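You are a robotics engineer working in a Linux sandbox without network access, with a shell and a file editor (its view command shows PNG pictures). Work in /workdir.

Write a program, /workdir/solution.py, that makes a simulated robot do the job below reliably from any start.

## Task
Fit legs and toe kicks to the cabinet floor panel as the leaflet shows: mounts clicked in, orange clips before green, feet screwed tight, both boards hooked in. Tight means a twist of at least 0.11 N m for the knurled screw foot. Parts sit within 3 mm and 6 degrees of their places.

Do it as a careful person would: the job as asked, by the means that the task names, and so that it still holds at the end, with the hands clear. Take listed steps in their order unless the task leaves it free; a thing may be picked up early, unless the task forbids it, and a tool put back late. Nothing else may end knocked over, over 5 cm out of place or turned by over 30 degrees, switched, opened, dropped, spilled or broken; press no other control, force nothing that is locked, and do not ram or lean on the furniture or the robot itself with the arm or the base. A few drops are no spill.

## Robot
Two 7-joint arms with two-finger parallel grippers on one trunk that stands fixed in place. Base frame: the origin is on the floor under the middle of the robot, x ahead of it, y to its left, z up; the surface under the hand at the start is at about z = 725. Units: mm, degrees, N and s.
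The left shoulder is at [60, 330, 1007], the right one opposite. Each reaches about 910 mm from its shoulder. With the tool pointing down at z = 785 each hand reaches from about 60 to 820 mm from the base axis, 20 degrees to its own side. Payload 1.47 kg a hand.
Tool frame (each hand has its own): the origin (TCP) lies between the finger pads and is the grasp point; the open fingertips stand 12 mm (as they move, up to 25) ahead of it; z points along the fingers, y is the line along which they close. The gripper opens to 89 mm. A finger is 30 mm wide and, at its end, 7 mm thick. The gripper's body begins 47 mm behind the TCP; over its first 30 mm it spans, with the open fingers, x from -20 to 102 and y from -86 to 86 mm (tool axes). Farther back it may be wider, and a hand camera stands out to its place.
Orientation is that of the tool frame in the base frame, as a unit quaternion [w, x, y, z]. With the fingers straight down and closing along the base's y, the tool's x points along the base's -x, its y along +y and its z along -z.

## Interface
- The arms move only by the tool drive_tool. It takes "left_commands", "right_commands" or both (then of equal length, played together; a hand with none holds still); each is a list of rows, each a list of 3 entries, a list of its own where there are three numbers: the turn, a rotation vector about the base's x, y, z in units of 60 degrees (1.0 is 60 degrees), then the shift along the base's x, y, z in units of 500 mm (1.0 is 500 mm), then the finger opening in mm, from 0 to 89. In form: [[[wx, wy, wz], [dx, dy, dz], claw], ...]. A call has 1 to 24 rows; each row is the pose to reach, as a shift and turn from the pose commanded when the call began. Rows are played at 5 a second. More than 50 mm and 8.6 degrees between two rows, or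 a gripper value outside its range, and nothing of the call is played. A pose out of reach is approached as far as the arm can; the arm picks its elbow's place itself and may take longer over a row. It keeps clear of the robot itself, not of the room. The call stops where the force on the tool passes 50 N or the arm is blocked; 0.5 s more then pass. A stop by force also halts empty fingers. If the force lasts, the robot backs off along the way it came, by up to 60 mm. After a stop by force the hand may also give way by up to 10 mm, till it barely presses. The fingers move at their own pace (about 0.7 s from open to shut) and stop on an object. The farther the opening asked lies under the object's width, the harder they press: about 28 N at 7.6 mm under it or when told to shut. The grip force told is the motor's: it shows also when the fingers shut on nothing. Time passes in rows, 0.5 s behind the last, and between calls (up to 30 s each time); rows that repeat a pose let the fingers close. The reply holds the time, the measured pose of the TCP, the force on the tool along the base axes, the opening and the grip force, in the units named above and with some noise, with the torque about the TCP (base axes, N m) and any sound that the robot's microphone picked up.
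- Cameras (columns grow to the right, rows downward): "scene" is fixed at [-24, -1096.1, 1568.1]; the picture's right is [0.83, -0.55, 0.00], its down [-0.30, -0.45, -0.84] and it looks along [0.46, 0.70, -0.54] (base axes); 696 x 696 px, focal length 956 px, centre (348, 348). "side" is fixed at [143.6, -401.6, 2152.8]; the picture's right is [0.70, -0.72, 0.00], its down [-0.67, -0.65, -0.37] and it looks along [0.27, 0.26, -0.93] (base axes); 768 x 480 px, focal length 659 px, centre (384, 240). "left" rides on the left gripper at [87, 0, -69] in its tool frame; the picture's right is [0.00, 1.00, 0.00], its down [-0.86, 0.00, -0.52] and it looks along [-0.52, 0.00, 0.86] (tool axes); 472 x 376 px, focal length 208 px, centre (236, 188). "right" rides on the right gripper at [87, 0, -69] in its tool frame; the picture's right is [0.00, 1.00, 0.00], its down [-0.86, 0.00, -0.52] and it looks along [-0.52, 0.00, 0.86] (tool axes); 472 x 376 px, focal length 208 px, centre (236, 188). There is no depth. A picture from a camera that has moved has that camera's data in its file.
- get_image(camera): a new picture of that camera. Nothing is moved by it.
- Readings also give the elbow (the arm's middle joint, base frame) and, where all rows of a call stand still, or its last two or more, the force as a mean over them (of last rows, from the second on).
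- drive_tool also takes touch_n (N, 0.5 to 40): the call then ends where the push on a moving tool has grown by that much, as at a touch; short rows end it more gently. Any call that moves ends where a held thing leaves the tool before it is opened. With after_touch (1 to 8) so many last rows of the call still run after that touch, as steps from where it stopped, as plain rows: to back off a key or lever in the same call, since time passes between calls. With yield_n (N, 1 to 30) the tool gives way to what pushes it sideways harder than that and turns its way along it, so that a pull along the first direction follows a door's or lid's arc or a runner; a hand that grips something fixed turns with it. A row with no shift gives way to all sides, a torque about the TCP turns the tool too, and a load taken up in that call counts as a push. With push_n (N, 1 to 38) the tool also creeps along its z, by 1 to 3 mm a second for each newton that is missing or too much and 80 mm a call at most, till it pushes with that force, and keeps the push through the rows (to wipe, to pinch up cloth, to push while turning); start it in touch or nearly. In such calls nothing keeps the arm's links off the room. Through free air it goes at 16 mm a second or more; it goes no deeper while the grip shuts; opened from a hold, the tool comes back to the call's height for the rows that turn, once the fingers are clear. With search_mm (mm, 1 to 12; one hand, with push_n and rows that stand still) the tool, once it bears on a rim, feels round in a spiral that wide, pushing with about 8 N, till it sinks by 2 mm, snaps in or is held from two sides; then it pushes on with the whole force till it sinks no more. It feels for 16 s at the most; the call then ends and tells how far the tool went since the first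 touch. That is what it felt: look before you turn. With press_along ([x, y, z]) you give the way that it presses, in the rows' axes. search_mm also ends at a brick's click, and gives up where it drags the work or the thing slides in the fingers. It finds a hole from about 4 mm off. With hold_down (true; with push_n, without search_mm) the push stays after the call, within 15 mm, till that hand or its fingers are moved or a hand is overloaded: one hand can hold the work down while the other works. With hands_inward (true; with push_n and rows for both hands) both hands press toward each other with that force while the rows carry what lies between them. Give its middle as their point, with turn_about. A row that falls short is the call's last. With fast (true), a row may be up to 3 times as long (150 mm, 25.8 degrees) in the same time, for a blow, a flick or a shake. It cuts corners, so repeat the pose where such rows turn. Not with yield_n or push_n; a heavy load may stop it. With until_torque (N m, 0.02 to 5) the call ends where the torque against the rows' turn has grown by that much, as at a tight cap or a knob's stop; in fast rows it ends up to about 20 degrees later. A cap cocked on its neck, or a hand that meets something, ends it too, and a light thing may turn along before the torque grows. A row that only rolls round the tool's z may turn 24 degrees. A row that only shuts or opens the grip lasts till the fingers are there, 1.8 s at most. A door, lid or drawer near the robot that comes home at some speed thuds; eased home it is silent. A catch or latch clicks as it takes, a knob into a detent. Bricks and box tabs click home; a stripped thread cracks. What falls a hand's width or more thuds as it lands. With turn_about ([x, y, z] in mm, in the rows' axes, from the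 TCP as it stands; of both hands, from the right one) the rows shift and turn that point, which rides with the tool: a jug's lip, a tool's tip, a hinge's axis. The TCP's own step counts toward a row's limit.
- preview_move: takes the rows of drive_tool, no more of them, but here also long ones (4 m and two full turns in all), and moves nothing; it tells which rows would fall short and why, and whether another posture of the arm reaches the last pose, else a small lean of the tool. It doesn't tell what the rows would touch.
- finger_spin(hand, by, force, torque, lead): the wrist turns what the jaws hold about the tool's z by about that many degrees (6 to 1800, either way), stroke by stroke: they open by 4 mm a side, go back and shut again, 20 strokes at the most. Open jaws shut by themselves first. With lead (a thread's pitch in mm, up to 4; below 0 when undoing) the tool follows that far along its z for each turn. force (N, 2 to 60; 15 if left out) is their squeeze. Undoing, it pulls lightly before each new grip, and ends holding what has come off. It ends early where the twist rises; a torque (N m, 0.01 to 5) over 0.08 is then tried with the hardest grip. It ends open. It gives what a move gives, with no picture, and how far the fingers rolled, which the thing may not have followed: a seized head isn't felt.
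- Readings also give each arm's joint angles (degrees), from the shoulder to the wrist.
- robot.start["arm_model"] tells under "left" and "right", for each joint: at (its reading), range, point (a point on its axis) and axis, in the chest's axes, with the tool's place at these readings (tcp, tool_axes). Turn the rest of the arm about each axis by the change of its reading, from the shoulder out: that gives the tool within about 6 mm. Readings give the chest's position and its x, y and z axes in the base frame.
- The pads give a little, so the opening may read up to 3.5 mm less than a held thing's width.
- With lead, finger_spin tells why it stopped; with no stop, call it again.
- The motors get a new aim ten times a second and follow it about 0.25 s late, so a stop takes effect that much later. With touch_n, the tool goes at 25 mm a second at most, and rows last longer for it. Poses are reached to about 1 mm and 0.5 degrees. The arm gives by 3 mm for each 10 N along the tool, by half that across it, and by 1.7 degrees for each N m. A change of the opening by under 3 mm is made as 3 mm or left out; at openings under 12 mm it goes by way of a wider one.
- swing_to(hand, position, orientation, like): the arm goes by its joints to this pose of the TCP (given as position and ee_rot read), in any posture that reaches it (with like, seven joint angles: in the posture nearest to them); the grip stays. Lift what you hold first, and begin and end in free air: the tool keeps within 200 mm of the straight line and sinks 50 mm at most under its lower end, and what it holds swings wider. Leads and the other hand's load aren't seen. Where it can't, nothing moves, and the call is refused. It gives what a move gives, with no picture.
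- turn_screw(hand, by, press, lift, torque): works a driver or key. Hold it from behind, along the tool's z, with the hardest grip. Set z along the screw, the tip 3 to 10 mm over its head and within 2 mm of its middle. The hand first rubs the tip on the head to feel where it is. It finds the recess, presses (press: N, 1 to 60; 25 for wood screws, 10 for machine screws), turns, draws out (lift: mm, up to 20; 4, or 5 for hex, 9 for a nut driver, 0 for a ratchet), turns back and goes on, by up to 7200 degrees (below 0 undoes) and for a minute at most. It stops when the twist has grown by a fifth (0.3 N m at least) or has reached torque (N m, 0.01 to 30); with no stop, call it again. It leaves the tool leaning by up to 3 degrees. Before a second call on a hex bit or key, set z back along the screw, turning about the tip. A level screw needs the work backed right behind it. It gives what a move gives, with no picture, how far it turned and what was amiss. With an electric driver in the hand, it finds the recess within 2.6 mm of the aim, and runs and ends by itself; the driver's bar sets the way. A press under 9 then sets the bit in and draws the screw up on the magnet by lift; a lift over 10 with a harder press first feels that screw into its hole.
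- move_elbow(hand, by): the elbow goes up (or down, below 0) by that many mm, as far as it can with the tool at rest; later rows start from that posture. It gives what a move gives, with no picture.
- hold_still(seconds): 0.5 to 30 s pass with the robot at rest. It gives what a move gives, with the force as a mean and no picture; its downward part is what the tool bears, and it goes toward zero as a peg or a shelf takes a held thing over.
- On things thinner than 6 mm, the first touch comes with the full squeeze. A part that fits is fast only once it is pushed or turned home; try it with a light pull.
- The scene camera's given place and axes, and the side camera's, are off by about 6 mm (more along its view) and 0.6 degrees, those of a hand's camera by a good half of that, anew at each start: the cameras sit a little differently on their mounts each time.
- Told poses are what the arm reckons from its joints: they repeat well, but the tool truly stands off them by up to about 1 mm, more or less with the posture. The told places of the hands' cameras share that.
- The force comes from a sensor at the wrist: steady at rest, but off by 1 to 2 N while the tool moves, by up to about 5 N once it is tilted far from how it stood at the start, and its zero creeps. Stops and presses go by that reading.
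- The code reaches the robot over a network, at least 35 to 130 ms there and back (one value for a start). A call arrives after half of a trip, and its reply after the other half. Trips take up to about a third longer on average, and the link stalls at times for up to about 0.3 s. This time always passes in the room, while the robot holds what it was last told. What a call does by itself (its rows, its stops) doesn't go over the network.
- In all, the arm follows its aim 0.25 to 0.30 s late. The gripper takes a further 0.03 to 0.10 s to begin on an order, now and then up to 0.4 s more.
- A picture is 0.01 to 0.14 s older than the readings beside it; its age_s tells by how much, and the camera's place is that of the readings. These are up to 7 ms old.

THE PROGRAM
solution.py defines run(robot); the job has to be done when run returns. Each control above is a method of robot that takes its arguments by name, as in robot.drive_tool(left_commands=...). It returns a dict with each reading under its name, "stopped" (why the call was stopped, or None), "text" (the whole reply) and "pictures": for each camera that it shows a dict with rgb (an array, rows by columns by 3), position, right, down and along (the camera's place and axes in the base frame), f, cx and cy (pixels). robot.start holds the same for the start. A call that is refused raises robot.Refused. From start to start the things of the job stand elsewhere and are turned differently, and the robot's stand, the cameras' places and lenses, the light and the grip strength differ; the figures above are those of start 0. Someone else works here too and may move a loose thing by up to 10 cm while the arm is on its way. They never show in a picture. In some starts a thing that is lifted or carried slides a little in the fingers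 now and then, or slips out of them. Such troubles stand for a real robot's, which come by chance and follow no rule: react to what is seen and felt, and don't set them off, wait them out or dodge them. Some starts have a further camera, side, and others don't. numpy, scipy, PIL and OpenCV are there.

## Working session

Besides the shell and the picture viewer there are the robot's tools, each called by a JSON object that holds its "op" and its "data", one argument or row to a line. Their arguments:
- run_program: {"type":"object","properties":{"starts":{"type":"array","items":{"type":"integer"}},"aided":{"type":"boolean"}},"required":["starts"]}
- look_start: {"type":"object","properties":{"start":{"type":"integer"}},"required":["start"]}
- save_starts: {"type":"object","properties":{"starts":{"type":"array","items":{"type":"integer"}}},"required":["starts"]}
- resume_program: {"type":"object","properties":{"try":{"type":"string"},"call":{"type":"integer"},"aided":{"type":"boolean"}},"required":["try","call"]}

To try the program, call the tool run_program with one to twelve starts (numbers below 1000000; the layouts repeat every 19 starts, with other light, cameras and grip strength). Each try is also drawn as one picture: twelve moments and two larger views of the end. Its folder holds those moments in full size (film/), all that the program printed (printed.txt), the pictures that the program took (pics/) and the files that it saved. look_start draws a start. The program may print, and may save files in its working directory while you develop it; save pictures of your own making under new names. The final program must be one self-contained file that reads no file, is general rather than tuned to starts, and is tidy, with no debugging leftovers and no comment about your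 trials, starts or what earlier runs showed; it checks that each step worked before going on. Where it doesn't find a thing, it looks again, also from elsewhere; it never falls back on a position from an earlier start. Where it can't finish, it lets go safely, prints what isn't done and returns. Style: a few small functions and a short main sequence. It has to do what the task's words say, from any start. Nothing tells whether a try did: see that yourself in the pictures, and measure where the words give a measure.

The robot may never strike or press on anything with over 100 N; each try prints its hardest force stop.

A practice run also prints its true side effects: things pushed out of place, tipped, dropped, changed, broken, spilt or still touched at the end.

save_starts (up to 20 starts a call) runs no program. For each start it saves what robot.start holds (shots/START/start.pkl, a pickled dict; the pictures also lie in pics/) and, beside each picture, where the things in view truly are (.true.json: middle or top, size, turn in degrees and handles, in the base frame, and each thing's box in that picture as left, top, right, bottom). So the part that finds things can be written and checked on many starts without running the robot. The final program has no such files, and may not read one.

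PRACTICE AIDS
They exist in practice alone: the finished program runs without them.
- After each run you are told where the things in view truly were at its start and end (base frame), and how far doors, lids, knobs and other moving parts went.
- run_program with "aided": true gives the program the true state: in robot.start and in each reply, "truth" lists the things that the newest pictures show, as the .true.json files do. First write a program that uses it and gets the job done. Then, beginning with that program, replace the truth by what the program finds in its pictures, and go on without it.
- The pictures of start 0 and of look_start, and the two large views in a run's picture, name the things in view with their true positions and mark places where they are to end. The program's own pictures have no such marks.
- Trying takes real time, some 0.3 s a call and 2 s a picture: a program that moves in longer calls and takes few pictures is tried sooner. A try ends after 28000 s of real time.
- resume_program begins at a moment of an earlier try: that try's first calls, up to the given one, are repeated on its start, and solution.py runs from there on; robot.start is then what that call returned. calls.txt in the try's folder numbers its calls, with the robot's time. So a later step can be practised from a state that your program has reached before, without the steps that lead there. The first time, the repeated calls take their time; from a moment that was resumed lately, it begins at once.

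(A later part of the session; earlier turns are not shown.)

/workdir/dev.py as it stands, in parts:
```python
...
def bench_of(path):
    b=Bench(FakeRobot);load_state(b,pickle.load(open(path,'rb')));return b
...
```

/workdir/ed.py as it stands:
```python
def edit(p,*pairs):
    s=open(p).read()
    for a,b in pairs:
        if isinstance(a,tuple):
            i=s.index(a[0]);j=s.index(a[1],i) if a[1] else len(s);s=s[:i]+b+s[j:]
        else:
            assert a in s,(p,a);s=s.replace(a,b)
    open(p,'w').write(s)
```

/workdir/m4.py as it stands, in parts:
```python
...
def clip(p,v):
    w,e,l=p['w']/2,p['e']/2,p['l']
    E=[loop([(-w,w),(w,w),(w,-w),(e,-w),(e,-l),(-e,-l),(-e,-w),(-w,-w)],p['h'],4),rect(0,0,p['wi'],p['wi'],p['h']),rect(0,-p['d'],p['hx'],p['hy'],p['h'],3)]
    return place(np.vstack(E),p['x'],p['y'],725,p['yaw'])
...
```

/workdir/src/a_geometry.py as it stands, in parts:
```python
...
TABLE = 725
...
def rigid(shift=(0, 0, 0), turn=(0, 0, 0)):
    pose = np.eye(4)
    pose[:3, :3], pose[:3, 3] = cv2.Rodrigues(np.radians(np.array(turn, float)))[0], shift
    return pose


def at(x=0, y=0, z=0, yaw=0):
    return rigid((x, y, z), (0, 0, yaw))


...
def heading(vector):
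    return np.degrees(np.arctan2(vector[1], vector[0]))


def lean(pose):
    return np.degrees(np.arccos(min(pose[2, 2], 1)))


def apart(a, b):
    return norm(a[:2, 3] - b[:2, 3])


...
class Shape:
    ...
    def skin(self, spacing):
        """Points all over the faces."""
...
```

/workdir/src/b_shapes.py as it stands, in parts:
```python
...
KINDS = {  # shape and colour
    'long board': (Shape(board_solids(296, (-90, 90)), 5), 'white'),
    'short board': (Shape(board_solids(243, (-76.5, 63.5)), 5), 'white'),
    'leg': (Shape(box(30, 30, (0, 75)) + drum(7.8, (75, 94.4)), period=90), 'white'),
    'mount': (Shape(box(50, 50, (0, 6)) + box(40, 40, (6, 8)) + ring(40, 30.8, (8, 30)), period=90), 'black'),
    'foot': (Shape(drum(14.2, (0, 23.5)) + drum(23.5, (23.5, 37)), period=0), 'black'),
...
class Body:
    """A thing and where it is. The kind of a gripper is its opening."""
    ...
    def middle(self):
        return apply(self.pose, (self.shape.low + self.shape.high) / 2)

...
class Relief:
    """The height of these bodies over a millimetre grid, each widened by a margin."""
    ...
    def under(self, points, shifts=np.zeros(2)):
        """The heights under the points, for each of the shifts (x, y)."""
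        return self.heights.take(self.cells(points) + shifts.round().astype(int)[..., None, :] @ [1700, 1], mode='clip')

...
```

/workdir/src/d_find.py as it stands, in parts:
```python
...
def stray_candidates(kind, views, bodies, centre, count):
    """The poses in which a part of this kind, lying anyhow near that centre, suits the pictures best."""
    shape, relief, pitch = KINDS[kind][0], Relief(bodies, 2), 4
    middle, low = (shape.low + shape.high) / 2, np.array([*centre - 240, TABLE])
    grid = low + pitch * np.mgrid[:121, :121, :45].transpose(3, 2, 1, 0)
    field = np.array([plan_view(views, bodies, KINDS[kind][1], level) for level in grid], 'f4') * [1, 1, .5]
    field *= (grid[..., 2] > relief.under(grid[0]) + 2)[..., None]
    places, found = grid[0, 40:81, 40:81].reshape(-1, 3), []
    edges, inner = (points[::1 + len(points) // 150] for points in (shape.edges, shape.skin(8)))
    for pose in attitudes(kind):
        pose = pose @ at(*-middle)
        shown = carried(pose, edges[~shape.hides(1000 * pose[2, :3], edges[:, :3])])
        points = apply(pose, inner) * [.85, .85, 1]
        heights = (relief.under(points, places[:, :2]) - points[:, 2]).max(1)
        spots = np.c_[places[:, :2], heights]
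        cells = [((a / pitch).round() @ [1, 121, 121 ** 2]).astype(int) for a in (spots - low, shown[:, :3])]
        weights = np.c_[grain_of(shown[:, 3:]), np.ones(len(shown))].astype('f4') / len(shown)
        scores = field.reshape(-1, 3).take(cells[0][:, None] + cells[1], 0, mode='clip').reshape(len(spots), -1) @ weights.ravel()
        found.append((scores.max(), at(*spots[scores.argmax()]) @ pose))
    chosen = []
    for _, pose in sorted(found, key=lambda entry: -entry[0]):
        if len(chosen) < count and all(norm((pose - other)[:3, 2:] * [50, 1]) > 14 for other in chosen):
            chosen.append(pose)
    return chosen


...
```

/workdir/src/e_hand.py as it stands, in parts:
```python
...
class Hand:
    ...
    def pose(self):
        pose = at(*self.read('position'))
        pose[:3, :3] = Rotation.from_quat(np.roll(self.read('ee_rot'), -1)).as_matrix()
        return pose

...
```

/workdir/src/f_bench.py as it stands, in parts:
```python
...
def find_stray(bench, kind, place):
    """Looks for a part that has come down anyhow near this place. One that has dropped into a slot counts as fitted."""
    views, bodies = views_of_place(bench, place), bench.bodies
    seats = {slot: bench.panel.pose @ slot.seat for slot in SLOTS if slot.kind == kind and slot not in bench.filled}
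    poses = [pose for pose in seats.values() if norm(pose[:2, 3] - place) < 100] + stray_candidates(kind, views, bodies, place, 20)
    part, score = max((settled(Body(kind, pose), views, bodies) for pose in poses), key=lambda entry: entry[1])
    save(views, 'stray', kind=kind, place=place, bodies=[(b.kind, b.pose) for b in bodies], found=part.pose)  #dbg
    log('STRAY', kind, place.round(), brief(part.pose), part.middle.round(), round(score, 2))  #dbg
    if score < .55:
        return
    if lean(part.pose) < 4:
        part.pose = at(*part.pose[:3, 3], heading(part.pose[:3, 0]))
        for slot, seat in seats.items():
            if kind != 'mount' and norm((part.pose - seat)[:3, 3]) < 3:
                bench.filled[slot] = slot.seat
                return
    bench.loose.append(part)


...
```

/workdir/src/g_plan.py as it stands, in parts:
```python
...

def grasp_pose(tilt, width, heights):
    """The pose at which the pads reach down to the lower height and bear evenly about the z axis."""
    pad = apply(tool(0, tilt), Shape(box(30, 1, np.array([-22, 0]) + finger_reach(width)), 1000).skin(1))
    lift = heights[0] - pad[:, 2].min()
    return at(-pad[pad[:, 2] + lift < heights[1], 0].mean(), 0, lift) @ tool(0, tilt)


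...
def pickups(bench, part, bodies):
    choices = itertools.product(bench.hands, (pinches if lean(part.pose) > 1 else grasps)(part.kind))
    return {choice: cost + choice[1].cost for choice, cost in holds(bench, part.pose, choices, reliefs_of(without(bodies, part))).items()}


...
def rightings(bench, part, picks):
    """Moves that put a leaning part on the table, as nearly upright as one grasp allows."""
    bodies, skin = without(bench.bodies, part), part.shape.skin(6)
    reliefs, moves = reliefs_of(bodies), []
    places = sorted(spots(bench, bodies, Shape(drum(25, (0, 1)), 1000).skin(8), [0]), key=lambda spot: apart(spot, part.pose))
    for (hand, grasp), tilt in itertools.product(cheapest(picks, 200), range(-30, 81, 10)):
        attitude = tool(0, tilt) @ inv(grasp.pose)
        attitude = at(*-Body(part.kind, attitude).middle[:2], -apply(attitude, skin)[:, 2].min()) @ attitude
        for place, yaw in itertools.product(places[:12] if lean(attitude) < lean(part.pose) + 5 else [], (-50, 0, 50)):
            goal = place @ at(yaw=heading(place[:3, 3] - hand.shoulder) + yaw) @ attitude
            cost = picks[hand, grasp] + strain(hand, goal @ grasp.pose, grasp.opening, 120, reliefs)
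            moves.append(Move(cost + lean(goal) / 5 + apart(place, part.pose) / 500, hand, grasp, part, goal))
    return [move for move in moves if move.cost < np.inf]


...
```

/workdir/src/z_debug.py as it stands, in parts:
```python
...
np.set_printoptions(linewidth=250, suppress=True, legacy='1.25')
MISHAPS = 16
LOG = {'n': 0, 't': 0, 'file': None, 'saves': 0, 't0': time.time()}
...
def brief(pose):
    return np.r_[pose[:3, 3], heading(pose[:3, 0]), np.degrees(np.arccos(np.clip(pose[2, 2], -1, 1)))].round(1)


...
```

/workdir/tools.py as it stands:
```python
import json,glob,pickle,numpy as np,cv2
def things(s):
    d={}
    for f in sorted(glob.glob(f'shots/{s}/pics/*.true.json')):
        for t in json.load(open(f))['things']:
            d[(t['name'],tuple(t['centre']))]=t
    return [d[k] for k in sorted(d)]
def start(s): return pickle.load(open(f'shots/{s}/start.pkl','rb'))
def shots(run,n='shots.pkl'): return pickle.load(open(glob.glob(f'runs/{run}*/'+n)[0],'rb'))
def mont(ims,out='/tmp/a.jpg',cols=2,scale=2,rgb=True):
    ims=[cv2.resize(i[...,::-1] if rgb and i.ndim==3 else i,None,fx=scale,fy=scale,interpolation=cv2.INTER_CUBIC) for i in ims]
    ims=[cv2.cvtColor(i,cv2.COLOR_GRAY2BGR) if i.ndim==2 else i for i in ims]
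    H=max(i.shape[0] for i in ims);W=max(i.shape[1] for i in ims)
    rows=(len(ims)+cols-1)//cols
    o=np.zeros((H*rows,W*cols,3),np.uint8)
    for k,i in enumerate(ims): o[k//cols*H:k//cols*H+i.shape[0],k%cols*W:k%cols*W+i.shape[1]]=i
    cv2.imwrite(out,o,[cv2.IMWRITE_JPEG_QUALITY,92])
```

View /tmp/a.jpg

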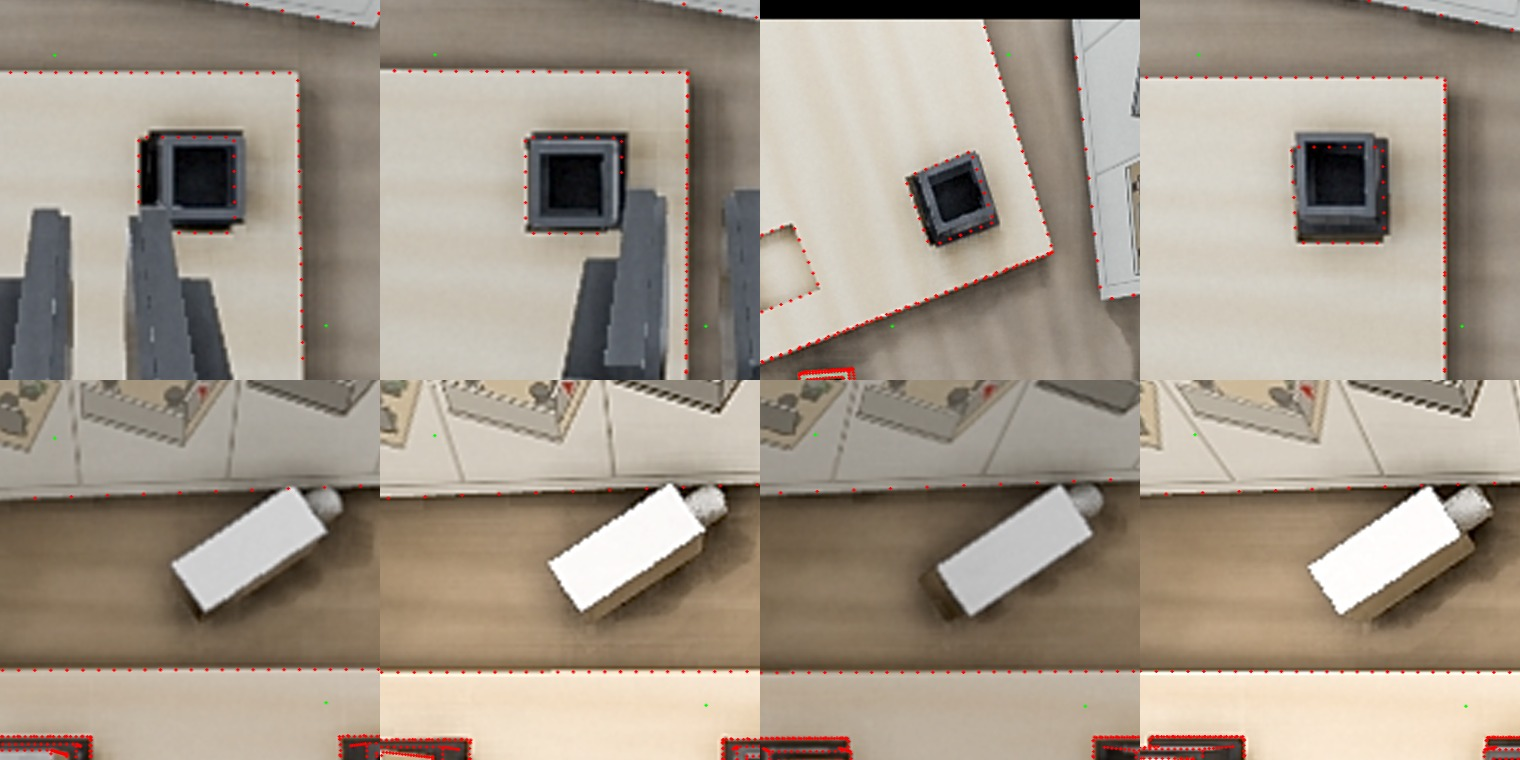

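```bash
cd /workdir && python3 - <<'E'
from ed import edit
edit('src/d_find.py',
("    shape, relief, pitch = KINDS[kind][0], Relief(bodies, 2), 4\n","    shape, relief, pitch = KINDS[kind][0], Relief([body for body in bodies if body.kind != 'leaflet'], 2), 4\n"),
("    field *= (grid[..., 2] > relief.under(grid[0]) + 2)[..., None]\n","    field *= (grid[..., 2] > Relief(bodies, 2).under(grid[0]) + 2)[..., None]\n"))
E
python3 t15.py
```

```text
78 11.1 2.3 (12, 0.71, array([ 762., -144.,  759.]), 8) (14, 0.71, array([ 764., -144.,  758.]), 0) (15, 0.71, array([ 764., -144.,  758.]), 1) (13, 0.7, array([ 762., -144.,  759.]), 8) (11, 0.7, array([ 762., -144.,  759.]), 7)
81 15.9 1.9 (0, 0.79, array([547., -83., 758.]), 0) (5, 0.79, array([547., -83., 758.]), 0) (2, 0.79, array([547., -83., 758.]), 0) (4, 0.79, array([547., -83., 758.]), 0) (8, 0.79, array([546., -83., 758.]), 1)
82 16.0 2.4 (5, 0.8, array([660.,  -9., 753.]), 1) (19, 0.8, array([660.,  -9., 753.]), 1) (15, 0.8, array([660.,  -9., 753.]), 1) (16, 0.8, array([660.,  -9., 753.]), 1) (11, 0.8, array([660.,  -9., 753.]), 1)
84 11.6 2.0 (11, 0.78, array([786., -73., 741.]), 90) (1, 0.77, array([786., -73., 741.]), 90) (2, 0.77, array([786., -73., 741.]), 90) (7, 0.73, array([775., -57., 741.]), 90) (0, 0.73, array([775., -57., 741.]), 90)
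```

```bash
cd /workdir && python3 - <<'E'
from ed import edit
edit('src/f_bench.py',
("stray_candidates(kind, views, bodies, place, 20)","stray_candidates(kind, views, bodies, place, 30)"),
("key=lambda entry: entry[1])\n","key=lambda entry: entry[1] + .03 * (lean(entry[0].pose) < 4))\n"))
E
cat > t17.py <<'E'
from dev import *
b=bench_of(sorted(glob.glob('runs/019_start84/state*'))[-1]);rng=np.random.default_rng(1)
def rest(kind,x,y,yaw,tilt,z=TABLE):
    P=at(yaw=yaw)@rigid(turn=(0,tilt,0));B=Body(kind,P);P=at(x-B.middle[0],y-B.middle[1],z-B.skin(3)[:,2].min())@P;return Body(kind,P)
for kind,x,y,yaw,tilt,z in [('leg',786,-73,-57,90,725),('leg',560,-80,170,90,743),('leg',560,-80,80,90,743),('mount',560,-80,30,101,743),('mount',560,-80,200,180,743),('foot',560,-80,130,68,743),('foot',560,-80,0,180,743),('green clip',560,-80,20,90,743),('leg',603,-139,90,90,743)][int(sys.argv[1])::2]:
    p=rest(kind,x,y,yaw,tilt,z);b.loose.append(p);t0=time.time()
    picks=pickups(b,p,b.bodies);M=sorted(rightings(b,p,picks),key=lambda m:m.cost)
    tl=lambda P:round(heading([-P[2,2],P[2,0]]))
    print(kind,yaw,tilt,len(picks),len(M),round(time.time()-t0,1),[(m.hand.side,round(m.cost,1),tl(p.pose@m.grasp.pose),tl(m.goal@m.grasp.pose),round(lean(m.goal)),m.grasp.cost*8,*m.goal[:2,3].round()) for m in M[:1]])
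    b.loose.remove(p)
E
python3 t17.py 0 & python3 t17.py 1; wait
```

```text
leg 170 90 77 6687 6.3 [('right', 6.2, -30, 60, 0, 21.0, 624.0, 166.0)]
mount 30 101 106 12903 7.7 [('right', 6.6, -21, 60, 20, 16.0, 456.0, 207.0)]
foot 130 68 232 25724 17.9 [('right', 2.2, -28, 40, 0, 10.0, 569.0, 166.0)]
green clip 20 90 108 12964 10.8 [('right', 5.2, -20, 60, 10, 21.0, 451.0, 200.0)]
leg -57 90 5 542 2.8 [('left', 15.1, 40, 80, 50, 21.0, 644.0, 175.0)]
leg 80 90 104 15414 9.6 [('right', 3.3, -20, 70, 0, 21.0, 514.0, 166.0)]
mount 200 180 157 34878 21.4 [('left', 21.2, -30, 60, 90, 16.0, 555.0, 170.0)]
foot 0 180 180 40277 24.4 [('right', 25.2, -20, 60, 100, 21.0, 448.0, 152.0)]
leg 90 90 57 7382 6.0 [('right', 5.2, -30, 60, 0, 21.0, 624.0, -354.0)]/workdir/src/a_geometry.py:63: RuntimeWarning: invalid value encountered in arccos
  return np.degrees(np.arccos(min(pose[2, 2], 1)))
/workdir/src/a_geometry.py:63: RuntimeWarning: invalid value encountered in arccos
  return np.degrees(np.arccos(min(pose[2, 2], 1)))
```

```bash
cd /workdir && python3 - <<'E'
from ed import edit
edit('src/a_geometry.py',("np.arccos(min(pose[2, 2], 1))","np.arccos(np.clip(pose[2, 2], -1, 1))"))
edit('src/g_plan.py',
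("""

def grasp_pose(""","""RESTS = {'mount': (0, 101), 'leg': (0, 90), 'foot': (0, 68, 90)}  # the leans at which a part stays; others stand upright only


def grasp_pose("""),
("""        for place, yaw in itertools.product(places[:12] if lean(attitude) < lean(part.pose) + 5 else [], (-50, 0, 50)):
""","""        rest = min(RESTS.get(part.kind, [0]), key=lambda rest: abs(rest - lean(attitude)))
        for place, yaw in itertools.product(places[:12] if abs(rest - lean(attitude)) < 22 else [], (-50, 0, 50)):
"""),
("cost + lean(goal) / 5 + apart(place, part.pose) / 500","cost + (rest + abs(rest - lean(goal))) / 5 + apart(place, part.pose) / 500"))
edit('src/z_debug.py',("MISHAPS = 16","MISHAPS = 9"))
E
python3 t17.py 0 & python3 t17.py 1; wait; python3 build.py
```

```text
leg -57 90 5 730 2.0 [('left', 21.1, 40, 40, 90, 21.0, 633.0, 178.0)]
leg 80 90 104 12918 6.4 [('right', 3.3, -20, 70, 0, 21.0, 514.0, 166.0)]
mount 200 180 157 4703 6.8 [('right', 22.3, -20, 60, 100, 10.0, 450.0, 199.0)]
foot 0 180 180 1740 7.2 [('right', 25.2, -20, 60, 100, 21.0, 448.0, 152.0)]
leg 90 90 57 6178 3.5 [('right', 5.2, -30, 60, 0, 21.0, 624.0, -354.0)]
leg 170 90 77 8188 7.1 [('right', 6.2, -30, 60, 0, 21.0, 624.0, 166.0)]
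mount 30 101 106 11755 9.0 [('right', 6.6, -21, 60, 20, 16.0, 456.0, 207.0)]
foot 130 68 232 32118 17.7 [('right', 2.2, -28, 40, 0, 10.0, 569.0, 166.0)]
green clip 20 90 108 394 2.8 [('right', 5.2, -20, 60, 10, 21.0, 451.0, 200.0)]
1572 lines
```

{"op": "run_program", "data": {
  "starts": [85,86,87,88,89,90,91,92]
}}

```text
start 85: the program ran to its end; ended at 1640 s after 943 calls; force stops 0; side effects: none; picture: runs/020_start85/film.png
truly, at the start (base frame, mm): square cabinet leg middle [708.0, 362.0, 772.0], turned -135.0 degrees; square cabinet leg middle [534.0, 214.0, 772.0], turned -2.0 degrees; square cabinet leg middle [757.0, 111.0, 772.0], turned -64.0 degrees; square cabinet leg middle [675.0, 209.0, 772.0], turned -32.0 degrees; orange kick clip middle [611.0, -327.0, 732.0], turned -176.0 degrees; orange kick clip middle [541.0, -325.0, 732.0], turned -4.0 degrees; green kick clip middle [754.0, -320.0, 732.0], turned -81.0 degrees; green kick clip middle [799.0, -434.0, 732.0], turned -115.0 degrees; long toe kick middle [646.0, 275.0, 779.0], turned -180.0 degrees; short toe kick middle [759.0, -505.0, 779.0], turned -1.0 degrees; black leg mount middle [461.0, 113.0, 740.0], turned 166.0 degrees; knurled screw foot middle [614.0, -612.0, 743.0], turned 120.0 degrees; black leg mount middle [471.0, 190.0, 740.0], turned 166.0 degrees; knurled screw foot middle [529.0, -449.0, 743.0], turned 74.0 degrees; black leg mount middle [578.0, 116.0, 740.0], turned -115.0 degrees; knurled screw foot middle [931.0, -318.0, 743.0], turned 47.0 degrees
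truly, at the end (base frame, mm): square cabinet leg middle [570.0, -10.0, 793.0], turned 179.0 degrees; square cabinet leg middle [710.0, -190.0, 793.0], turned -91.0 degrees; square cabinet leg middle [571.0, -189.0, 793.0], turned 180.0 degrees; square cabinet leg middle [710.0, -9.0, 793.0], turned -90.0 degrees; orange kick clip middle [558.0, -9.0, 774.0], turned -90.0 degrees; orange kick clip middle [558.0, -190.0, 774.0], turned -90.0 degrees; green kick clip middle [711.0, -202.0, 774.0], turned 0.0 degrees; green kick clip middle [571.0, -202.0, 788.0], turned 0.0 degrees; long toe kick middle [526.0, -101.0, 793.0], turned -90.0 degrees; short toe kick middle [650.0, -233.0, 793.0], turned 0.0 degrees; black leg mount middle [570.0, -190.0, 752.0], turned 90.0 degrees; knurled screw foot middle [710.0, -9.0, 839.0], turned -175.0 degrees; black leg mount middle [710.0, -10.0, 752.0], turned -180.0 degrees; knurled screw foot middle [570.0, -10.0, 839.0], turned 139.0 degrees; black leg mount middle [710.0, -190.0, 752.0], turned -180.0 degrees; knurled screw foot middle [571.0, -189.0, 839.0], turned 53.0 degrees

start 86: the program ran to its end; ended at 1861 s after 1171 calls; force stops 0; side effects: none; picture: runs/020_start86/film.png
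truly, at the start (base frame, mm): square cabinet leg middle [769.0, -45.0, 772.0], turned -82.0 degrees; square cabinet leg middle [671.0, 198.0, 772.0], turned 78.0 degrees; square cabinet leg middle [527.0, 126.0, 772.0], turned 118.0 degrees; square cabinet leg middle [803.0, 159.0, 772.0], turned 39.0 degrees; orange kick clip middle [679.0, -331.0, 732.0], turned -98.0 degrees; orange kick clip middle [570.0, -582.0, 732.0], turned -84.0 degrees; green kick clip middle [744.0, -545.0, 732.0], turned -34.0 degrees; green kick clip middle [775.0, -457.0, 732.0], turned 102.0 degrees; long toe kick middle [546.0, 322.0, 779.0], turned -179.0 degrees; short toe kick middle [576.0, -470.0, 779.0], turned 1.0 degrees; black leg mount middle [451.0, 143.0, 740.0], turned -161.0 degrees; knurled screw foot middle [416.0, -104.0, 743.0], turned 96.0 degrees; black leg mount middle [433.0, 256.0, 740.0], turned 85.0 degrees; knurled screw foot middle [465.0, -358.0, 743.0], turned -168.0 degrees; black leg mount middle [638.0, 98.0, 740.0], turned 172.0 degrees; knurled screw foot middle [563.0, -371.0, 743.0], turned -1.0 degrees
truly, at the end (base frame, mm): square cabinet leg middle [661.0, -10.0, 793.0], turned -90.0 degrees; square cabinet leg middle [521.0, -190.0, 793.0], turned -90.0 degrees; square cabinet leg middle [661.0, -190.0, 793.0], turned 90.0 degrees; square cabinet leg middle [463.0, -81.0, 763.0], turned -162.0 degrees; orange kick clip middle [464.0, -68.0, 763.0], turned 18.0 degrees; orange kick clip middle [508.0, -190.0, 774.0], turned -90.0 degrees; green kick clip middle [661.0, -203.0, 774.0], turned 0.0 degrees; green kick clip middle [521.0, -202.0, 788.0], turned 0.0 degrees; long toe kick middle [546.0, 322.0, 779.0], turned -179.0 degrees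; short toe kick middle [576.0, -470.0, 779.0], turned 1.0 degrees; black leg mount middle [661.0, -190.0, 752.0], turned 180.0 degrees; knurled screw foot middle [417.0, -128.0, 743.0], turned 85.0 degrees; black leg mount middle [507.0, -67.0, 767.0], turned 108.0 degrees; knurled screw foot middle [661.0, -10.0, 839.0], turned -134.0 degrees; black leg mount middle [521.0, -190.0, 752.0], turned 90.0 degrees; knurled screw foot middle [544.0, -15.0, 760.0], turned 18.0 degrees
! the leg keeps sliding 246
! the part is not in the fingers 773
! the part is not in the fingers 822
! the part is not in the fingers 871
! the part is not in the fingers 920
! the part is not in the fingers 969
! the part is not in the fingers 1018
! the part is not in the fingers 1067
! the part is not in the fingers 1116
! the part is not in the fingers 1165
Stopped: the part is not in the fingers. Not done: foot, foot, foot, long board, short board

start 87: the program ran to its end; ended at 1852 s after 1090 calls; force stops 0; side effects: none; picture: runs/020_start87/film.png
truly, at the start (base frame, mm): square cabinet leg middle [706.0, 205.0, 772.0], turned 78.0 degrees; square cabinet leg middle [765.0, -16.0, 772.0], turned 68.0 degrees; square cabinet leg middle [789.0, 158.0, 772.0], turned -136.0 degrees; square cabinet leg middle [868.0, 176.0, 772.0], turned -29.0 degrees; orange kick clip middle [638.0, -240.0, 732.0], turned -82.0 degrees; orange kick clip middle [874.0, -411.0, 732.0], turned -30.0 degrees; green kick clip middle [734.0, -268.0, 732.0], turned 135.0 degrees; green kick clip middle [758.0, -351.0, 732.0], turned -92.0 degrees; long toe kick middle [674.0, 343.0, 779.0], turned 165.0 degrees; short toe kick middle [617.0, -439.0, 779.0], turned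 14.0 degrees; black leg mount middle [450.0, 170.0, 740.0], turned -111.0 degrees; knurled screw foot middle [497.0, -258.0, 743.0], turned -148.0 degrees; black leg mount middle [441.0, 276.0, 740.0], turned -113.0 degrees; knurled screw foot middle [448.0, -374.0, 743.0], turned 84.0 degrees; black leg mount middle [625.0, 195.0, 740.0], turned 154.0 degrees; knurled screw foot middle [637.0, -344.0, 743.0], turned 101.0 degrees
truly, at the end (base frame, mm): square cabinet leg middle [661.0, -140.0, 793.0], turned 89.0 degrees; square cabinet leg middle [662.0, 40.0, 793.0], turned 90.0 degrees; square cabinet leg middle [521.0, -139.0, 793.0], turned 180.0 degrees; square cabinet leg middle [522.0, 40.0, 793.0], turned 0.0 degrees; orange kick clip middle [510.0, 41.0, 774.0], turned -90.0 degrees; orange kick clip middle [510.0, -139.0, 774.0], turned -91.0 degrees; green kick clip middle [661.0, -152.0, 774.0], turned 0.0 degrees; green kick clip middle [522.0, -152.0, 788.0], turned 0.0 degrees; long toe kick middle [479.0, -49.0, 793.0], turned -90.0 degrees; short toe kick middle [600.0, -184.0, 793.0], turned 0.0 degrees; black leg mount middle [661.0, -140.0, 752.0], turned -90.0 degrees; knurled screw foot middle [522.0, 40.0, 839.0], turned -113.0 degrees; black leg mount middle [522.0, 41.0, 752.0], turned -90.0 degrees; knurled screw foot middle [661.0, -140.0, 839.0], turned 120.0 degrees; black leg mount middle [662.0, 40.0, 752.0], turned 180.0 degrees; knurled screw foot middle [662.0, 40.0, 839.0], turned 136.0 degrees
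! a mount has been moved 69
! the panel has been moved 340

start 88: the program ran to its end; ended at 1799 s after 1038 calls; force stops 0; side effects: none; picture: runs/020_start88/film.png
truly, at the start (base frame, mm): square cabinet leg middle [813.0, 250.0, 772.0], turned 3.0 degrees; square cabinet leg middle [618.0, 248.0, 772.0], turned -113.0 degrees; square cabinet leg middle [502.0, 197.0, 772.0], turned -18.0 degrees; square cabinet leg middle [753.0, 2.0, 772.0], turned 78.0 degrees; orange kick clip middle [672.0, -258.0, 732.0], turned 55.0 degrees; orange kick clip middle [765.0, -110.0, 732.0], turned 176.0 degrees; green kick clip middle [561.0, -561.0, 732.0], turned -78.0 degrees; green kick clip middle [760.0, -316.0, 732.0], turned -91.0 degrees; long toe kick middle [710.0, 307.0, 775.0], turned 0.0 degrees; short toe kick middle [628.0, -414.0, 779.0], turned 5.0 degrees; black leg mount middle [469.0, 370.0, 740.0], turned 69.0 degrees; knurled screw foot middle [439.0, -282.0, 743.0], turned 79.0 degrees; black leg mount middle [568.0, 410.0, 740.0], turned -104.0 degrees; knurled screw foot middle [452.0, -425.0, 743.0], turned -48.0 degrees; black leg mount middle [700.0, 240.0, 740.0], turned 0.0 degrees; knurled screw foot middle [649.0, -339.0, 743.0], turned 103.0 degrees
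truly, at the end (base frame, mm): square cabinet leg middle [521.0, 40.0, 793.0], turned -1.0 degrees; square cabinet leg middle [522.0, -140.0, 793.0], turned 90.0 degrees; square cabinet leg middle [661.0, -140.0, 793.0], turned -90.0 degrees; square cabinet leg middle [661.0, 40.0, 793.0], turned 90.0 degrees; orange kick clip middle [509.0, 40.0, 774.0], turned -90.0 degrees; orange kick clip middle [509.0, -140.0, 774.0], turned -90.0 degrees; green kick clip middle [661.0, -152.0, 774.0], turned 1.0 degrees; green kick clip middle [522.0, -152.0, 788.0], turned 1.0 degrees; long toe kick middle [478.0, -49.0, 793.0], turned -90.0 degrees; short toe kick middle [600.0, -184.0, 793.0], turned 0.0 degrees; black leg mount middle [661.0, -140.0, 752.0], turned 0.0 degrees; knurled screw foot middle [661.0, 40.0, 839.0], turned 112.0 degrees; black leg mount middle [661.0, 40.0, 752.0], turned -180.0 degrees; knurled screw foot middle [661.0, -140.0, 839.0], turned 17.0 degrees; black leg mount middle [521.0, 40.0, 752.0], turned -90.0 degrees; knurled screw foot middle [522.0, -140.0, 839.0], turned 49.0 degrees
! a mount has been moved 70

start 89: the program ran to its end; ended at 2509 s after 1511 calls; force stops 0; side effects: none; picture: runs/020_start89/film.png
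truly, at the start (base frame, mm): square cabinet leg middle [922.0, 261.0, 772.0], turned 95.0 degrees; square cabinet leg middle [779.0, 227.0, 772.0], turned 28.0 degrees; square cabinet leg middle [546.0, 318.0, 772.0], turned -39.0 degrees; square cabinet leg middle [652.0, 308.0, 772.0], turned -97.0 degrees; orange kick clip middle [656.0, -223.0, 732.0], turned -85.0 degrees; orange kick clip middle [497.0, -445.0, 732.0], turned 100.0 degrees; green kick clip middle [694.0, -298.0, 732.0], turned 72.0 degrees; green kick clip middle [794.0, -292.0, 732.0], turned -94.0 degrees; long toe kick middle [640.0, 377.0, 779.0], turned -180.0 degrees; short toe kick middle [647.0, -377.0, 779.0], turned 0.0 degrees; black leg mount middle [463.0, 73.0, 740.0], turned -168.0 degrees; knurled screw foot middle [461.0, -122.0, 743.0], turned 91.0 degrees; black leg mount middle [472.0, 302.0, 740.0], turned -19.0 degrees; knurled screw foot middle [620.0, -487.0, 743.0], turned -114.0 degrees; black leg mount middle [576.0, 249.0, 740.0], turned -85.0 degrees; knurled screw foot middle [467.0, -269.0, 743.0], turned -23.0 degrees
truly, at the end (base frame, mm): square cabinet leg middle [544.0, 105.0, 772.0], turned 0.0 degrees; square cabinet leg middle [714.0, -26.0, 793.0], turned 17.0 degrees; square cabinet leg middle [768.0, -198.0, 793.0], turned -73.0 degrees; square cabinet leg middle [634.0, -240.0, 793.0], turned -162.0 degrees; orange kick clip middle [689.0, -307.0, 732.0], turned -74.0 degrees; orange kick clip middle [497.0, -445.0, 732.0], turned 100.0 degrees; green kick clip middle [722.0, -341.0, 732.0], turned 102.0 degrees; green kick clip middle [794.0, -292.0, 732.0], turned -94.0 degrees; long toe kick middle [640.0, 377.0, 779.0], turned -180.0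 degrees; short toe kick middle [647.0, -377.0, 779.0], turned 0.0 degrees; black leg mount middle [768.0, -198.0, 752.0], turned -163.0 degrees; knurled screw foot middle [461.0, -122.0, 743.0], turned 91.0 degrees; black leg mount middle [635.0, -240.0, 752.0], turned 18.0 degrees; knurled screw foot middle [620.0, -487.0, 743.0], turned -114.0 degrees; black leg mount middle [581.0, -69.0, 752.0], turned -73.0 degrees; knurled screw foot middle [467.0, -269.0, 743.0], turned -23.0 degrees
! a mount has been moved 149
! the leg would not go in 291
! the leg does not show in its seat 492
! the panel has been moved 636
! the panel has been moved 716
! the panel has been moved 796
! the panel has been moved 876
! the panel has been moved 972
! the panel has been moved 1070
AssertionError: LOST ['short board']

start 90: the program ran to its end; ended at 1560 s after 914 calls; force stops 0; side effects: none; picture: runs/020_start90/film.png
truly, at the start (base frame, mm): square cabinet leg middle [458.0, 179.0, 772.0], turned -86.0 degrees; square cabinet leg middle [724.0, 206.0, 772.0], turned -24.0 degrees; square cabinet leg middle [768.0, 70.0, 772.0], turned -173.0 degrees; square cabinet leg middle [804.0, 198.0, 772.0], turned -72.0 degrees; orange kick clip middle [703.0, -558.0, 732.0], turned 127.0 degrees; orange kick clip middle [811.0, -421.0, 732.0], turned 102.0 degrees; green kick clip middle [756.0, -305.0, 732.0], turned -100.0 degrees; green kick clip middle [670.0, -304.0, 732.0], turned -101.0 degrees; long toe kick middle [555.0, 355.0, 775.0], turned 175.0 degrees; short toe kick middle [599.0, -475.0, 779.0], turned -2.0 degrees; black leg mount middle [422.0, 101.0, 740.0], turned 117.0 degrees; knurled screw foot middle [483.0, -318.0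, 743.0], turned -121.0 degrees; black leg mount middle [460.0, 284.0, 740.0], turned 180.0 degrees; knurled screw foot middle [488.0, -406.0, 743.0], turned -20.0 degrees; black leg mount middle [515.0, 103.0, 740.0], turned -119.0 degrees; knurled screw foot middle [680.0, -399.0, 743.0], turned 153.0 degrees
truly, at the end (base frame, mm): square cabinet leg middle [661.0, -190.0, 793.0], turned 179.0 degrees; square cabinet leg middle [522.0, -190.0, 793.0], turned -90.0 degrees; square cabinet leg middle [661.0, -10.0, 793.0], turned -180.0 degrees; square cabinet leg middle [521.0, -10.0, 793.0], turned -90.0 degrees; orange kick clip middle [509.0, -10.0, 774.0], turned -92.0 degrees; orange kick clip middle [509.0, -190.0, 774.0], turned -92.0 degrees; green kick clip middle [522.0, -203.0, 788.0], turned -1.0 degrees; green kick clip middle [662.0, -202.0, 774.0], turned 0.0 degrees; long toe kick middle [478.0, -97.0, 793.0], turned -90.0 degrees; short toe kick middle [600.0, -234.0, 793.0], turned 0.0 degrees; black leg mount middle [521.0, -190.0, 752.0], turned 90.0 degrees; knurled screw foot middle [521.0, -10.0, 839.0], turned -85.0 degrees; black leg mount middle [521.0, -10.0, 752.0], turned 90.0 degrees; knurled screw foot middle [522.0, -190.0, 839.0], turned -75.0 degrees; black leg mount middle [661.0, -190.0, 752.0], turned -180.0 degrees; knurled screw foot middle [661.0, -190.0, 839.0], turned 129.0 degrees

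start 91: the program ran to its end; ended at 1676 s after 918 calls; force stops 0; side effects: none; picture: runs/020_start91/film.png
truly, at the start (base frame, mm): square cabinet leg middle [568.0, 127.0, 772.0], turned -59.0 degrees; square cabinet leg middle [773.0, 22.0, 772.0], turned -128.0 degrees; square cabinet leg middle [637.0, 106.0, 772.0], turned -79.0 degrees; square cabinet leg middle [737.0, 203.0, 772.0], turned -129.0 degrees; orange kick clip middle [645.0, -304.0, 732.0], turned -118.0 degrees; orange kick clip middle [627.0, -400.0, 732.0], turned -100.0 degrees; green kick clip middle [767.0, -214.0, 732.0], turned 170.0 degrees; green kick clip middle [768.0, -395.0, 732.0], turned 107.0 degrees; long toe kick middle [682.0, 278.0, 779.0], turned -180.0 degrees; short toe kick middle [754.0, -481.0, 775.0], turned 171.0 degrees; black leg mount middle [449.0, 104.0, 740.0], turned -161.0 degrees; knurled screw foot middle [474.0, -315.0, 743.0], turned 74.0 degrees; black leg mount middle [473.0, 252.0, 740.0], turned -78.0 degrees; knurled screw foot middle [463.0, -404.0, 743.0], turned -13.0 degrees; black leg mount middle [733.0, 94.0, 740.0], turned 89.0 degrees; knurled screw foot middle [546.0, -336.0, 743.0], turned -95.0 degrees
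truly, at the end (base frame, mm): square cabinet leg middle [662.0, -190.0, 793.0], turned -91.0 degrees; square cabinet leg middle [521.0, -10.0, 793.0], turned -90.0 degrees; square cabinet leg middle [521.0, -190.0, 793.0], turned -90.0 degrees; square cabinet leg middle [661.0, -10.0, 793.0], turned -90.0 degrees; orange kick clip middle [509.0, -10.0, 774.0], turned -90.0 degrees; orange kick clip middle [509.0, -190.0, 774.0], turned -91.0 degrees; green kick clip middle [661.0, -202.0, 774.0], turned -1.0 degrees; green kick clip middle [521.0, -202.0, 788.0], turned 0.0 degrees; long toe kick middle [476.0, -101.0, 793.0], turned -90.0 degrees; short toe kick middle [599.0, -233.0, 793.0], turned 0.0 degrees; black leg mount middle [661.0, -190.0, 752.0], turned 90.0 degrees; knurled screw foot middle [521.0, -10.0, 839.0], turned 111.0 degrees; black leg mount middle [661.0, -10.0, 752.0], turned -90.0 degrees; knurled screw foot middle [662.0, -190.0, 839.0], turned 21.0 degrees; black leg mount middle [521.0, -190.0, 752.0], turned 0.0 degrees; knurled screw foot middle [661.0, -10.0, 839.0], turned -59.0 degrees

start 92: the program ran to its end; ended at 1770 s after 1032 calls; force stops 0; side effects: none; picture: runs/020_start92/film.png
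truly, at the start (base frame, mm): square cabinet leg middle [426.0, -157.0, 772.0], turned -143.0 degrees; square cabinet leg middle [839.0, 244.0, 772.0], turned 158.0 degrees; square cabinet leg middle [656.0, 339.0, 772.0], turned -129.0 degrees; square cabinet leg middle [549.0, 363.0, 772.0], turned -2.0 degrees; orange kick clip middle [644.0, -314.0, 732.0], turned -90.0 degrees; orange kick clip middle [452.0, -307.0, 732.0], turned -155.0 degrees; green kick clip middle [738.0, -315.0, 732.0], turned -90.0 degrees; green kick clip middle [758.0, -201.0, 732.0], turned 177.0 degrees; long toe kick middle [566.0, 272.0, 779.0], turned -179.0 degrees; short toe kick middle [739.0, -478.0, 775.0], turned -106.0 degrees; black leg mount middle [664.0, 153.0, 740.0], turned -25.0 degrees; knurled screw foot middle [640.0, -394.0, 743.0], turned 17.0 degrees; black leg mount middle [467.0, 155.0, 740.0], turned 19.0 degrees; knurled screw foot middle [481.0, -417.0, 743.0], turned 100.0 degrees; black leg mount middle [569.0, 124.0, 740.0], turned -180.0 degrees; knurled screw foot middle [534.0, -296.0, 743.0], turned -162.0 degrees
truly, at the end (base frame, mm): square cabinet leg middle [661.0, -190.0, 793.0], turned 180.0 degrees; square cabinet leg middle [661.0, -10.0, 793.0], turned 90.0 degrees; square cabinet leg middle [521.0, -10.0, 793.0], turned 180.0 degrees; square cabinet leg middle [521.0, -190.0, 793.0], turned 179.0 degrees; orange kick clip middle [509.0, -10.0, 774.0], turned -90.0 degrees; orange kick clip middle [509.0, -190.0, 774.0], turned -90.0 degrees; green kick clip middle [662.0, -202.0, 774.0], turned 1.0 degrees; green kick clip middle [522.0, -202.0, 788.0], turned 1.0 degrees; long toe kick middle [477.0, -102.0, 793.0], turned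 -90.0 degrees; short toe kick middle [601.0, -235.0, 793.0], turned 0.0 degrees; black leg mount middle [521.0, -10.0, 752.0], turned 0.0 degrees; knurled screw foot middle [661.0, -190.0, 839.0], turned -8.0 degrees; black leg mount middle [661.0, -190.0, 752.0], turned 0.0 degrees; knurled screw foot middle [521.0, -10.0, 839.0], turned 172.0 degrees; black leg mount middle [661.0, -10.0, 752.0], turned -180.0 degrees; knurled screw foot middle [521.0, -190.0, 839.0], turned 173.0 degrees
! the leg would not go in 303
! the left hand was held up 325
```

```bash
cd /workdir; cp -r src src_020; for s in 85 86 87 88 89 90 91 92; do echo == $s $(tail -1 runs/020_start$s/log.txt); grep "MISHAP\|SLID\|STRAY\|SETDOWN" runs/020_start$s/log.txt | cut -c1-140 | head -32; done
```

```text
== 85 943 1640.2 end real 2947 cpu 141
  78  138.8 SLID [ 0.25  0.    0.45 -0.    0.23  0.  ]
 165  257.4 SETDOWN 0.4 0
 249  380.2 SLID [ 0.2   0.04  1.96  0.   -0.04 -0.  ]
 252  383.7 SLID [ 0.13  0.11 -1.93 -0.    0.76 -0.  ]
 279  420.9 SLID [ 0.58 -0.1  -0.05  0.    0.28  0.  ]
 306  456.9 SLID [ 0.23 -0.1   0.68  0.   -0.12  0.  ]
 338  502.9 SLID [ 0.23  0.13  0.61 -0.    0.35  0.  ]
 366  544.0 SLID [-0.65  0.03 -0.23 -0.   -0.09  0.  ]
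 428  631.1 SLID [ 0.64  0.01  0.27  0.    0.16 -0.  ]
 677 1128.4 SLID [-0.37 -0.01 -0.3  -0.   -0.74  0.  ]
 771 1327.3 SETDOWN 0.8 0
 886 1554.1 SLID [ 0.14 -0.03 -6.13 -0.   -0.37 -0.  ]
 889 1559.3 SLID [-0.07 -0.01  1.77 -0.   -0.9  -0.  ]
 892 1564.7 SLID [-1.81 -0.02 -1.11 -0.    3.79 -0.  ]
 896 1570.3 SLID [ 0.14  0.    1.09  0.   -2.84  0.  ]
 899 1575.8 SLID [ 0.04 -0.04  0.94 -0.   -1.67  0.  ]
== 86 1171 1861.3 end real 3147 cpu 370
 108  184.8 SLID [ 0.58 -0.1   0.07 -0.    0.04  0.  ]
 226  346.5 SLID [ 0.23 -0.16  0.72 -0.   -0.53 -0.  ]
 229  349.3 SLID [  4.34   0.01 -52.92  -0.   -22.58   0.  ]
 233  355.1 SLID [ -1.89   0.01 -11.88   0.     4.5    0.  ]
 237  360.0 SLID [ 0.42  0.    0.17  0.   -4.72 -0.  ]
 240  363.8 SLID [-2.94 -0.01 -0.82 -0.    3.47 -0.  ]
 243  367.4 SLID [-1.95 -0.   -1.04  0.    3.76  0.  ]
 246  371.1 SLID [-2.12 -0.01  1.97  0.    6.95  0.  ]
 246  371.1 MISHAP the leg keeps sliding
 253  380.5 SLID [ 0.07  0.01  2.16  0.   -9.9  -0.  ]
 257  385.4 SLID [ 2.22  0.02  2.2  -0.   -6.58 -0.  ]
 260  388.7 SLID [ 0.09  0.01  0.13 -0.    0.46 -0.  ]
 261  390.9 SETDOWN -12.3 0
 314  477.7 STRAY leg [515. 115.] [ 497.1  131.6  737.8 -135.4   89.5] [464. 165. 738.] 0.77
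 334  535.8 SETDOWN -0.0 0
 557  872.1 SLID [-0.55  0.02 -0.33  0.   -0.3  -0.  ]
 600  935.9 SETDOWN -0.6 0
 627  971.8 SLID [-0.01 -0.06 -0.89 -0.   -0.08  0.  ]
 773 1257.0 MISHAP the part is not in the fingers
 822 1330.6 MISHAP the part is not in the fingers
 871 1405.6 MISHAP the part is not in the fingers
 920 1480.4 MISHAP the part is not in the fingers
 969 1552.8 MISHAP the part is not in the fingers
1018 1626.9 MISHAP the part is not in the fingers
1067 1702.5 MISHAP the part is not in the fingers
1116 1777.9 MISHAP the part is not in the fingers
1165 1852.1 MISHAP the part is not in the fingers
== 87 1090 1852.2 end real 3459 cpu 201
  69  126.3 MISHAP a mount has been moved
 156  262.6 SLID [ 0.47 -0.11  0.41  0.    0.45 -0.  ]
 189  303.4 SLID [-0.21  0.1  -0.44 -0.   -0.08  0.  ]
 308  463.3 SLID [  4.18  -0.01   2.44   0.   -10.99   0.  ]
 311  467.9 SLID [ 0.1   0.01 -5.89  0.    0.01  0.  ]
 340  500.9 MISHAP the panel has been moved
 349  512.9 SETDOWN -2.4 0
 434  647.5 SLID [-0.33  0.05 -0.64 -0.    0.17  0.  ]
 501  748.1 SLID [-0.29  0.15 -1.09 -0.   -0.02 -0.  ]
 504  751.6 SLID [ 0.05 -0.2   1.54  0.    0.22  0.  ]
 507  754.4 SLID [ 0.09  0.14 -1.32 -0.    0.18  0.  ]
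 511  760.7 SETDOWN 3.1 0
 532  793.5 SETDOWN 0.6 0
1028 1759.2 SLID [-0.27  0.27 -0.42  0.    0.56 -0.  ]
1031 1763.7 SLID [  0.28  -0.03 -10.61  -0.     0.59  -0.  ]
1035 1768.9 SLID [-0.06 -0.   -2.84 -0.   -0.4  -0.  ]
1038 1773.8 SLID [-0.25 -0.01 -1.74 -0.   -0.24 -0.  ]
1041 1779.3 SLID [ 0.49 -0.   -3.81 -0.   -1.57  0.  ]
== 88 1038 1798.7 end real 3294 cpu 170
  70  128.4 MISHAP a mount has been moved
 128  221.3 SLID [-0.1   0.14 -0.74  0.   -0.37 -0.  ]
 190  319.2 SLID [-0.03 -0.14 -0.65 -0.   -0.21  0.  ]
 218  359.0 SLID [-0.75 -0.05 -1.02  0.    0.07 -0.  ]
 280  449.3 SLID [-0.26  0.12  0.05 -0.   -0.64 -0.  ]
 283  455.2 SLID [ 2.1  -0.02 -6.85  0.    3.42  0.  ]
 287  461.7 SLID [ 2.08 -0.02  0.67 -0.   -3.96 -0.  ]
 335  517.9 SLID [-1.87 -0.   -0.87  0.    4.01  0.  ]
 387  586.1 SETDOWN 0.1 0
 475  717.0 SETDOWN 0.3 0
 500  752.7 SLID [-0.19  0.09 -0.5  -0.   -0.14  0.  ]
 891 1518.3 SLID [ 0.45  0.12  0.67  0.   -0.08  0.  ]
 987 1722.4 SLID [ 0.08 -0.05 -2.9  -0.    0.16 -0.  ]
 993 1732.2 SLID [-0.01 -0.02 -2.26 -0.   -0.67  0.  ]
== 89 1511 2508.9 end real 4098 cpu 745
 149  246.1 MISHAP a mount has been moved
 235  389.9 SLID [  4.2   -0.01  -0.77  -0.   -10.87  -0.  ]
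 291  457.1 MISHAP the leg would not go in
 300  469.2 SETDOWN 0.1 0
 394  618.8 SLID [-0.19  0.05  0.31  0.    1.09  0.  ]
 399  624.9 SLID [-0.12  0.07 -0.4  -0.   -0.35 -0.  ]
 423  659.7 SLID [ 0.11  0.01  0.62  0.   -0.04 -0.  ]
 450  698.3 SLID [-2.58  0.    0.8  -0.    6.96 -0.  ]
 453  702.8 SLID [ 0.1   0.02  0.36 -0.   -0.33 -0.  ]
 454  704.9 SETDOWN 1.8 0
 474  731.2 SLID [ 2.12  0.01  2.11 -0.   -4.82 -0.  ]
 477  735.7 SLID [ 2.02 -0.02  1.12  0.   -4.81 -0.  ]
 480  740.3 SLID [  0.16  -0.03 -13.09   0.     0.78  -0.  ]
 492  758.5 MISHAP the leg does not show in its seat
 545  850.6 STRAY leg [571.  91.] [450.2  85.2 739.1   4.8  75.7] [488. 110. 751.] 0.64
 565  902.9 SETDOWN 19.9 0
 617  996.8 STRAY leg [511. 216.] [ 507.2  215.7  743.8 -128.3    0.4] [507. 216. 791.] 0.59
 636 1029.1 MISHAP the panel has been moved
 644 1040.7 SETDOWN 18.8 0
 697 1132.5 STRAY leg [566. 215.] [567.8 213.7 744.    0.7   0.4] [567. 214. 791.] 0.66
 713 1167.4 SLID [-0.09 -0.1  -1.43  0.   -0.58  0.  ]
 716 1170.6 SLID [-0.15 -0.14  0.64 -0.    0.06 -0.  ]
 716 1170.6 MISHAP the panel has been moved
 723 1180.8 SLID [-0.06 -0.06  1.09 -0.   -0.65 -0.  ]
 724 1182.2 SETDOWN 19.2 0
 777 1272.6 STRAY leg [571. 191.] [572.8 189.3 744.5  44.5   0.2] [573. 189. 792.] 0.64
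 796 1309.1 MISHAP the panel has been moved
 804 1320.4 SETDOWN 19.2 0
 857 1412.0 STRAY leg [572. 168.] [572.4 165.9 744.4 -45.4   0.3] [572. 166. 792.] 0.61
 876 1448.5 MISHAP the panel has been moved
 884 1459.0 SETDOWN 19.5 0
 939 1550.4 STRAY orange clip [ 662. -240.] [ 682.3 -259.8  725.2 -171.5    1.6] [ 670. -262.  732.] 0.76
== 90 914 1559.7 end real 2933 cpu 127
 158  246.3 SLID [ 0.47  0.1   0.63  0.    0.46 -0.  ]
 220  332.8 SLID [-0.15  0.06 -0.51  0.    0.02  0.  ]
 333  480.5 SLID [-0.18  0.25  0.65  0.   -0.26  0.  ]
 362  524.8 SETDOWN 0.3 0
 448  646.8 SLID [ 0.5   0.21  0.49 -0.    0.12 -0.  ]
 479  695.8 SLID [-0.    0.06 -0.88  0.   -0.13 -0.  ]
 485  702.8 SLID [0.34 0.08 0.82 0.   0.1  0.  ]
 673 1104.7 SLID [-0.18 -0.02 -0.42 -0.   -0.4  -0.  ]
 861 1491.8 SLID [-0.01 -0.17 -1.97 -0.   -0.85  0.  ]
== 91 918 1675.9 end real 3090 cpu 129
 105  192.1 SLID [-0.4   0.15 -0.6   0.   -0.06  0.  ]
 159  276.8 SETDOWN 0.0 0
 249  402.3 SLID [-0.39 -0.06 -0.68  0.    0.52 -0.  ]
 365  571.2 SLID [-0.34 -0.08 -0.55  0.    0.03 -0.  ]
 462  722.0 SLID [ 0.29  0.11  0.71  0.   -0.05  0.  ]
 465  726.4 SLID [ 0.19  0.05 -0.7   0.   -0.1  -0.  ]
 841 1556.2 SLID [ 0.15  0.    1.78 -0.    0.61  0.  ]
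 844 1562.7 SLID [ 0.1  -0.05 -0.79  0.    0.09 -0.  ]
 850 1570.0 SLID [-0.21 -0.12 -2.81 -0.   -0.9  -0.  ]
 881 1619.6 SETDOWN -0.4 0
 902 1650.8 SLID [-0.04 -0.18  1.31  0.   -1.09  0.  ]
== 92 1032 1770.1 end real 3198 cpu 166
 223  354.0 SLID [-0.32  0.16 -1.69  0.    0.7   0.  ]
 250  389.6 SLID [  4.11  -0.01  -0.25   0.   -10.4   -0.  ]
 303  451.9 MISHAP the leg would not go in
 312  464.1 SETDOWN 0.6 0
 325  478.4 MISHAP the left hand was held up
 525  783.2 SLID [-0.6  -0.02 -0.36 -0.   -0.07 -0.  ]
 555  829.5 SLID [ 0.35 -0.12  1.3  -0.    1.13 -0.  ]
 978 1693.6 SLID [-0.14 -0.    1.01 -0.   -0.   -0.  ]
 984 1700.0 SLID [ 0.01  0.03  1.99  0.   -0.5  -0.  ]
 987 1704.7 SLID [ 0.15 -0.04 -1.46 -0.    0.45 -0.  ]
```

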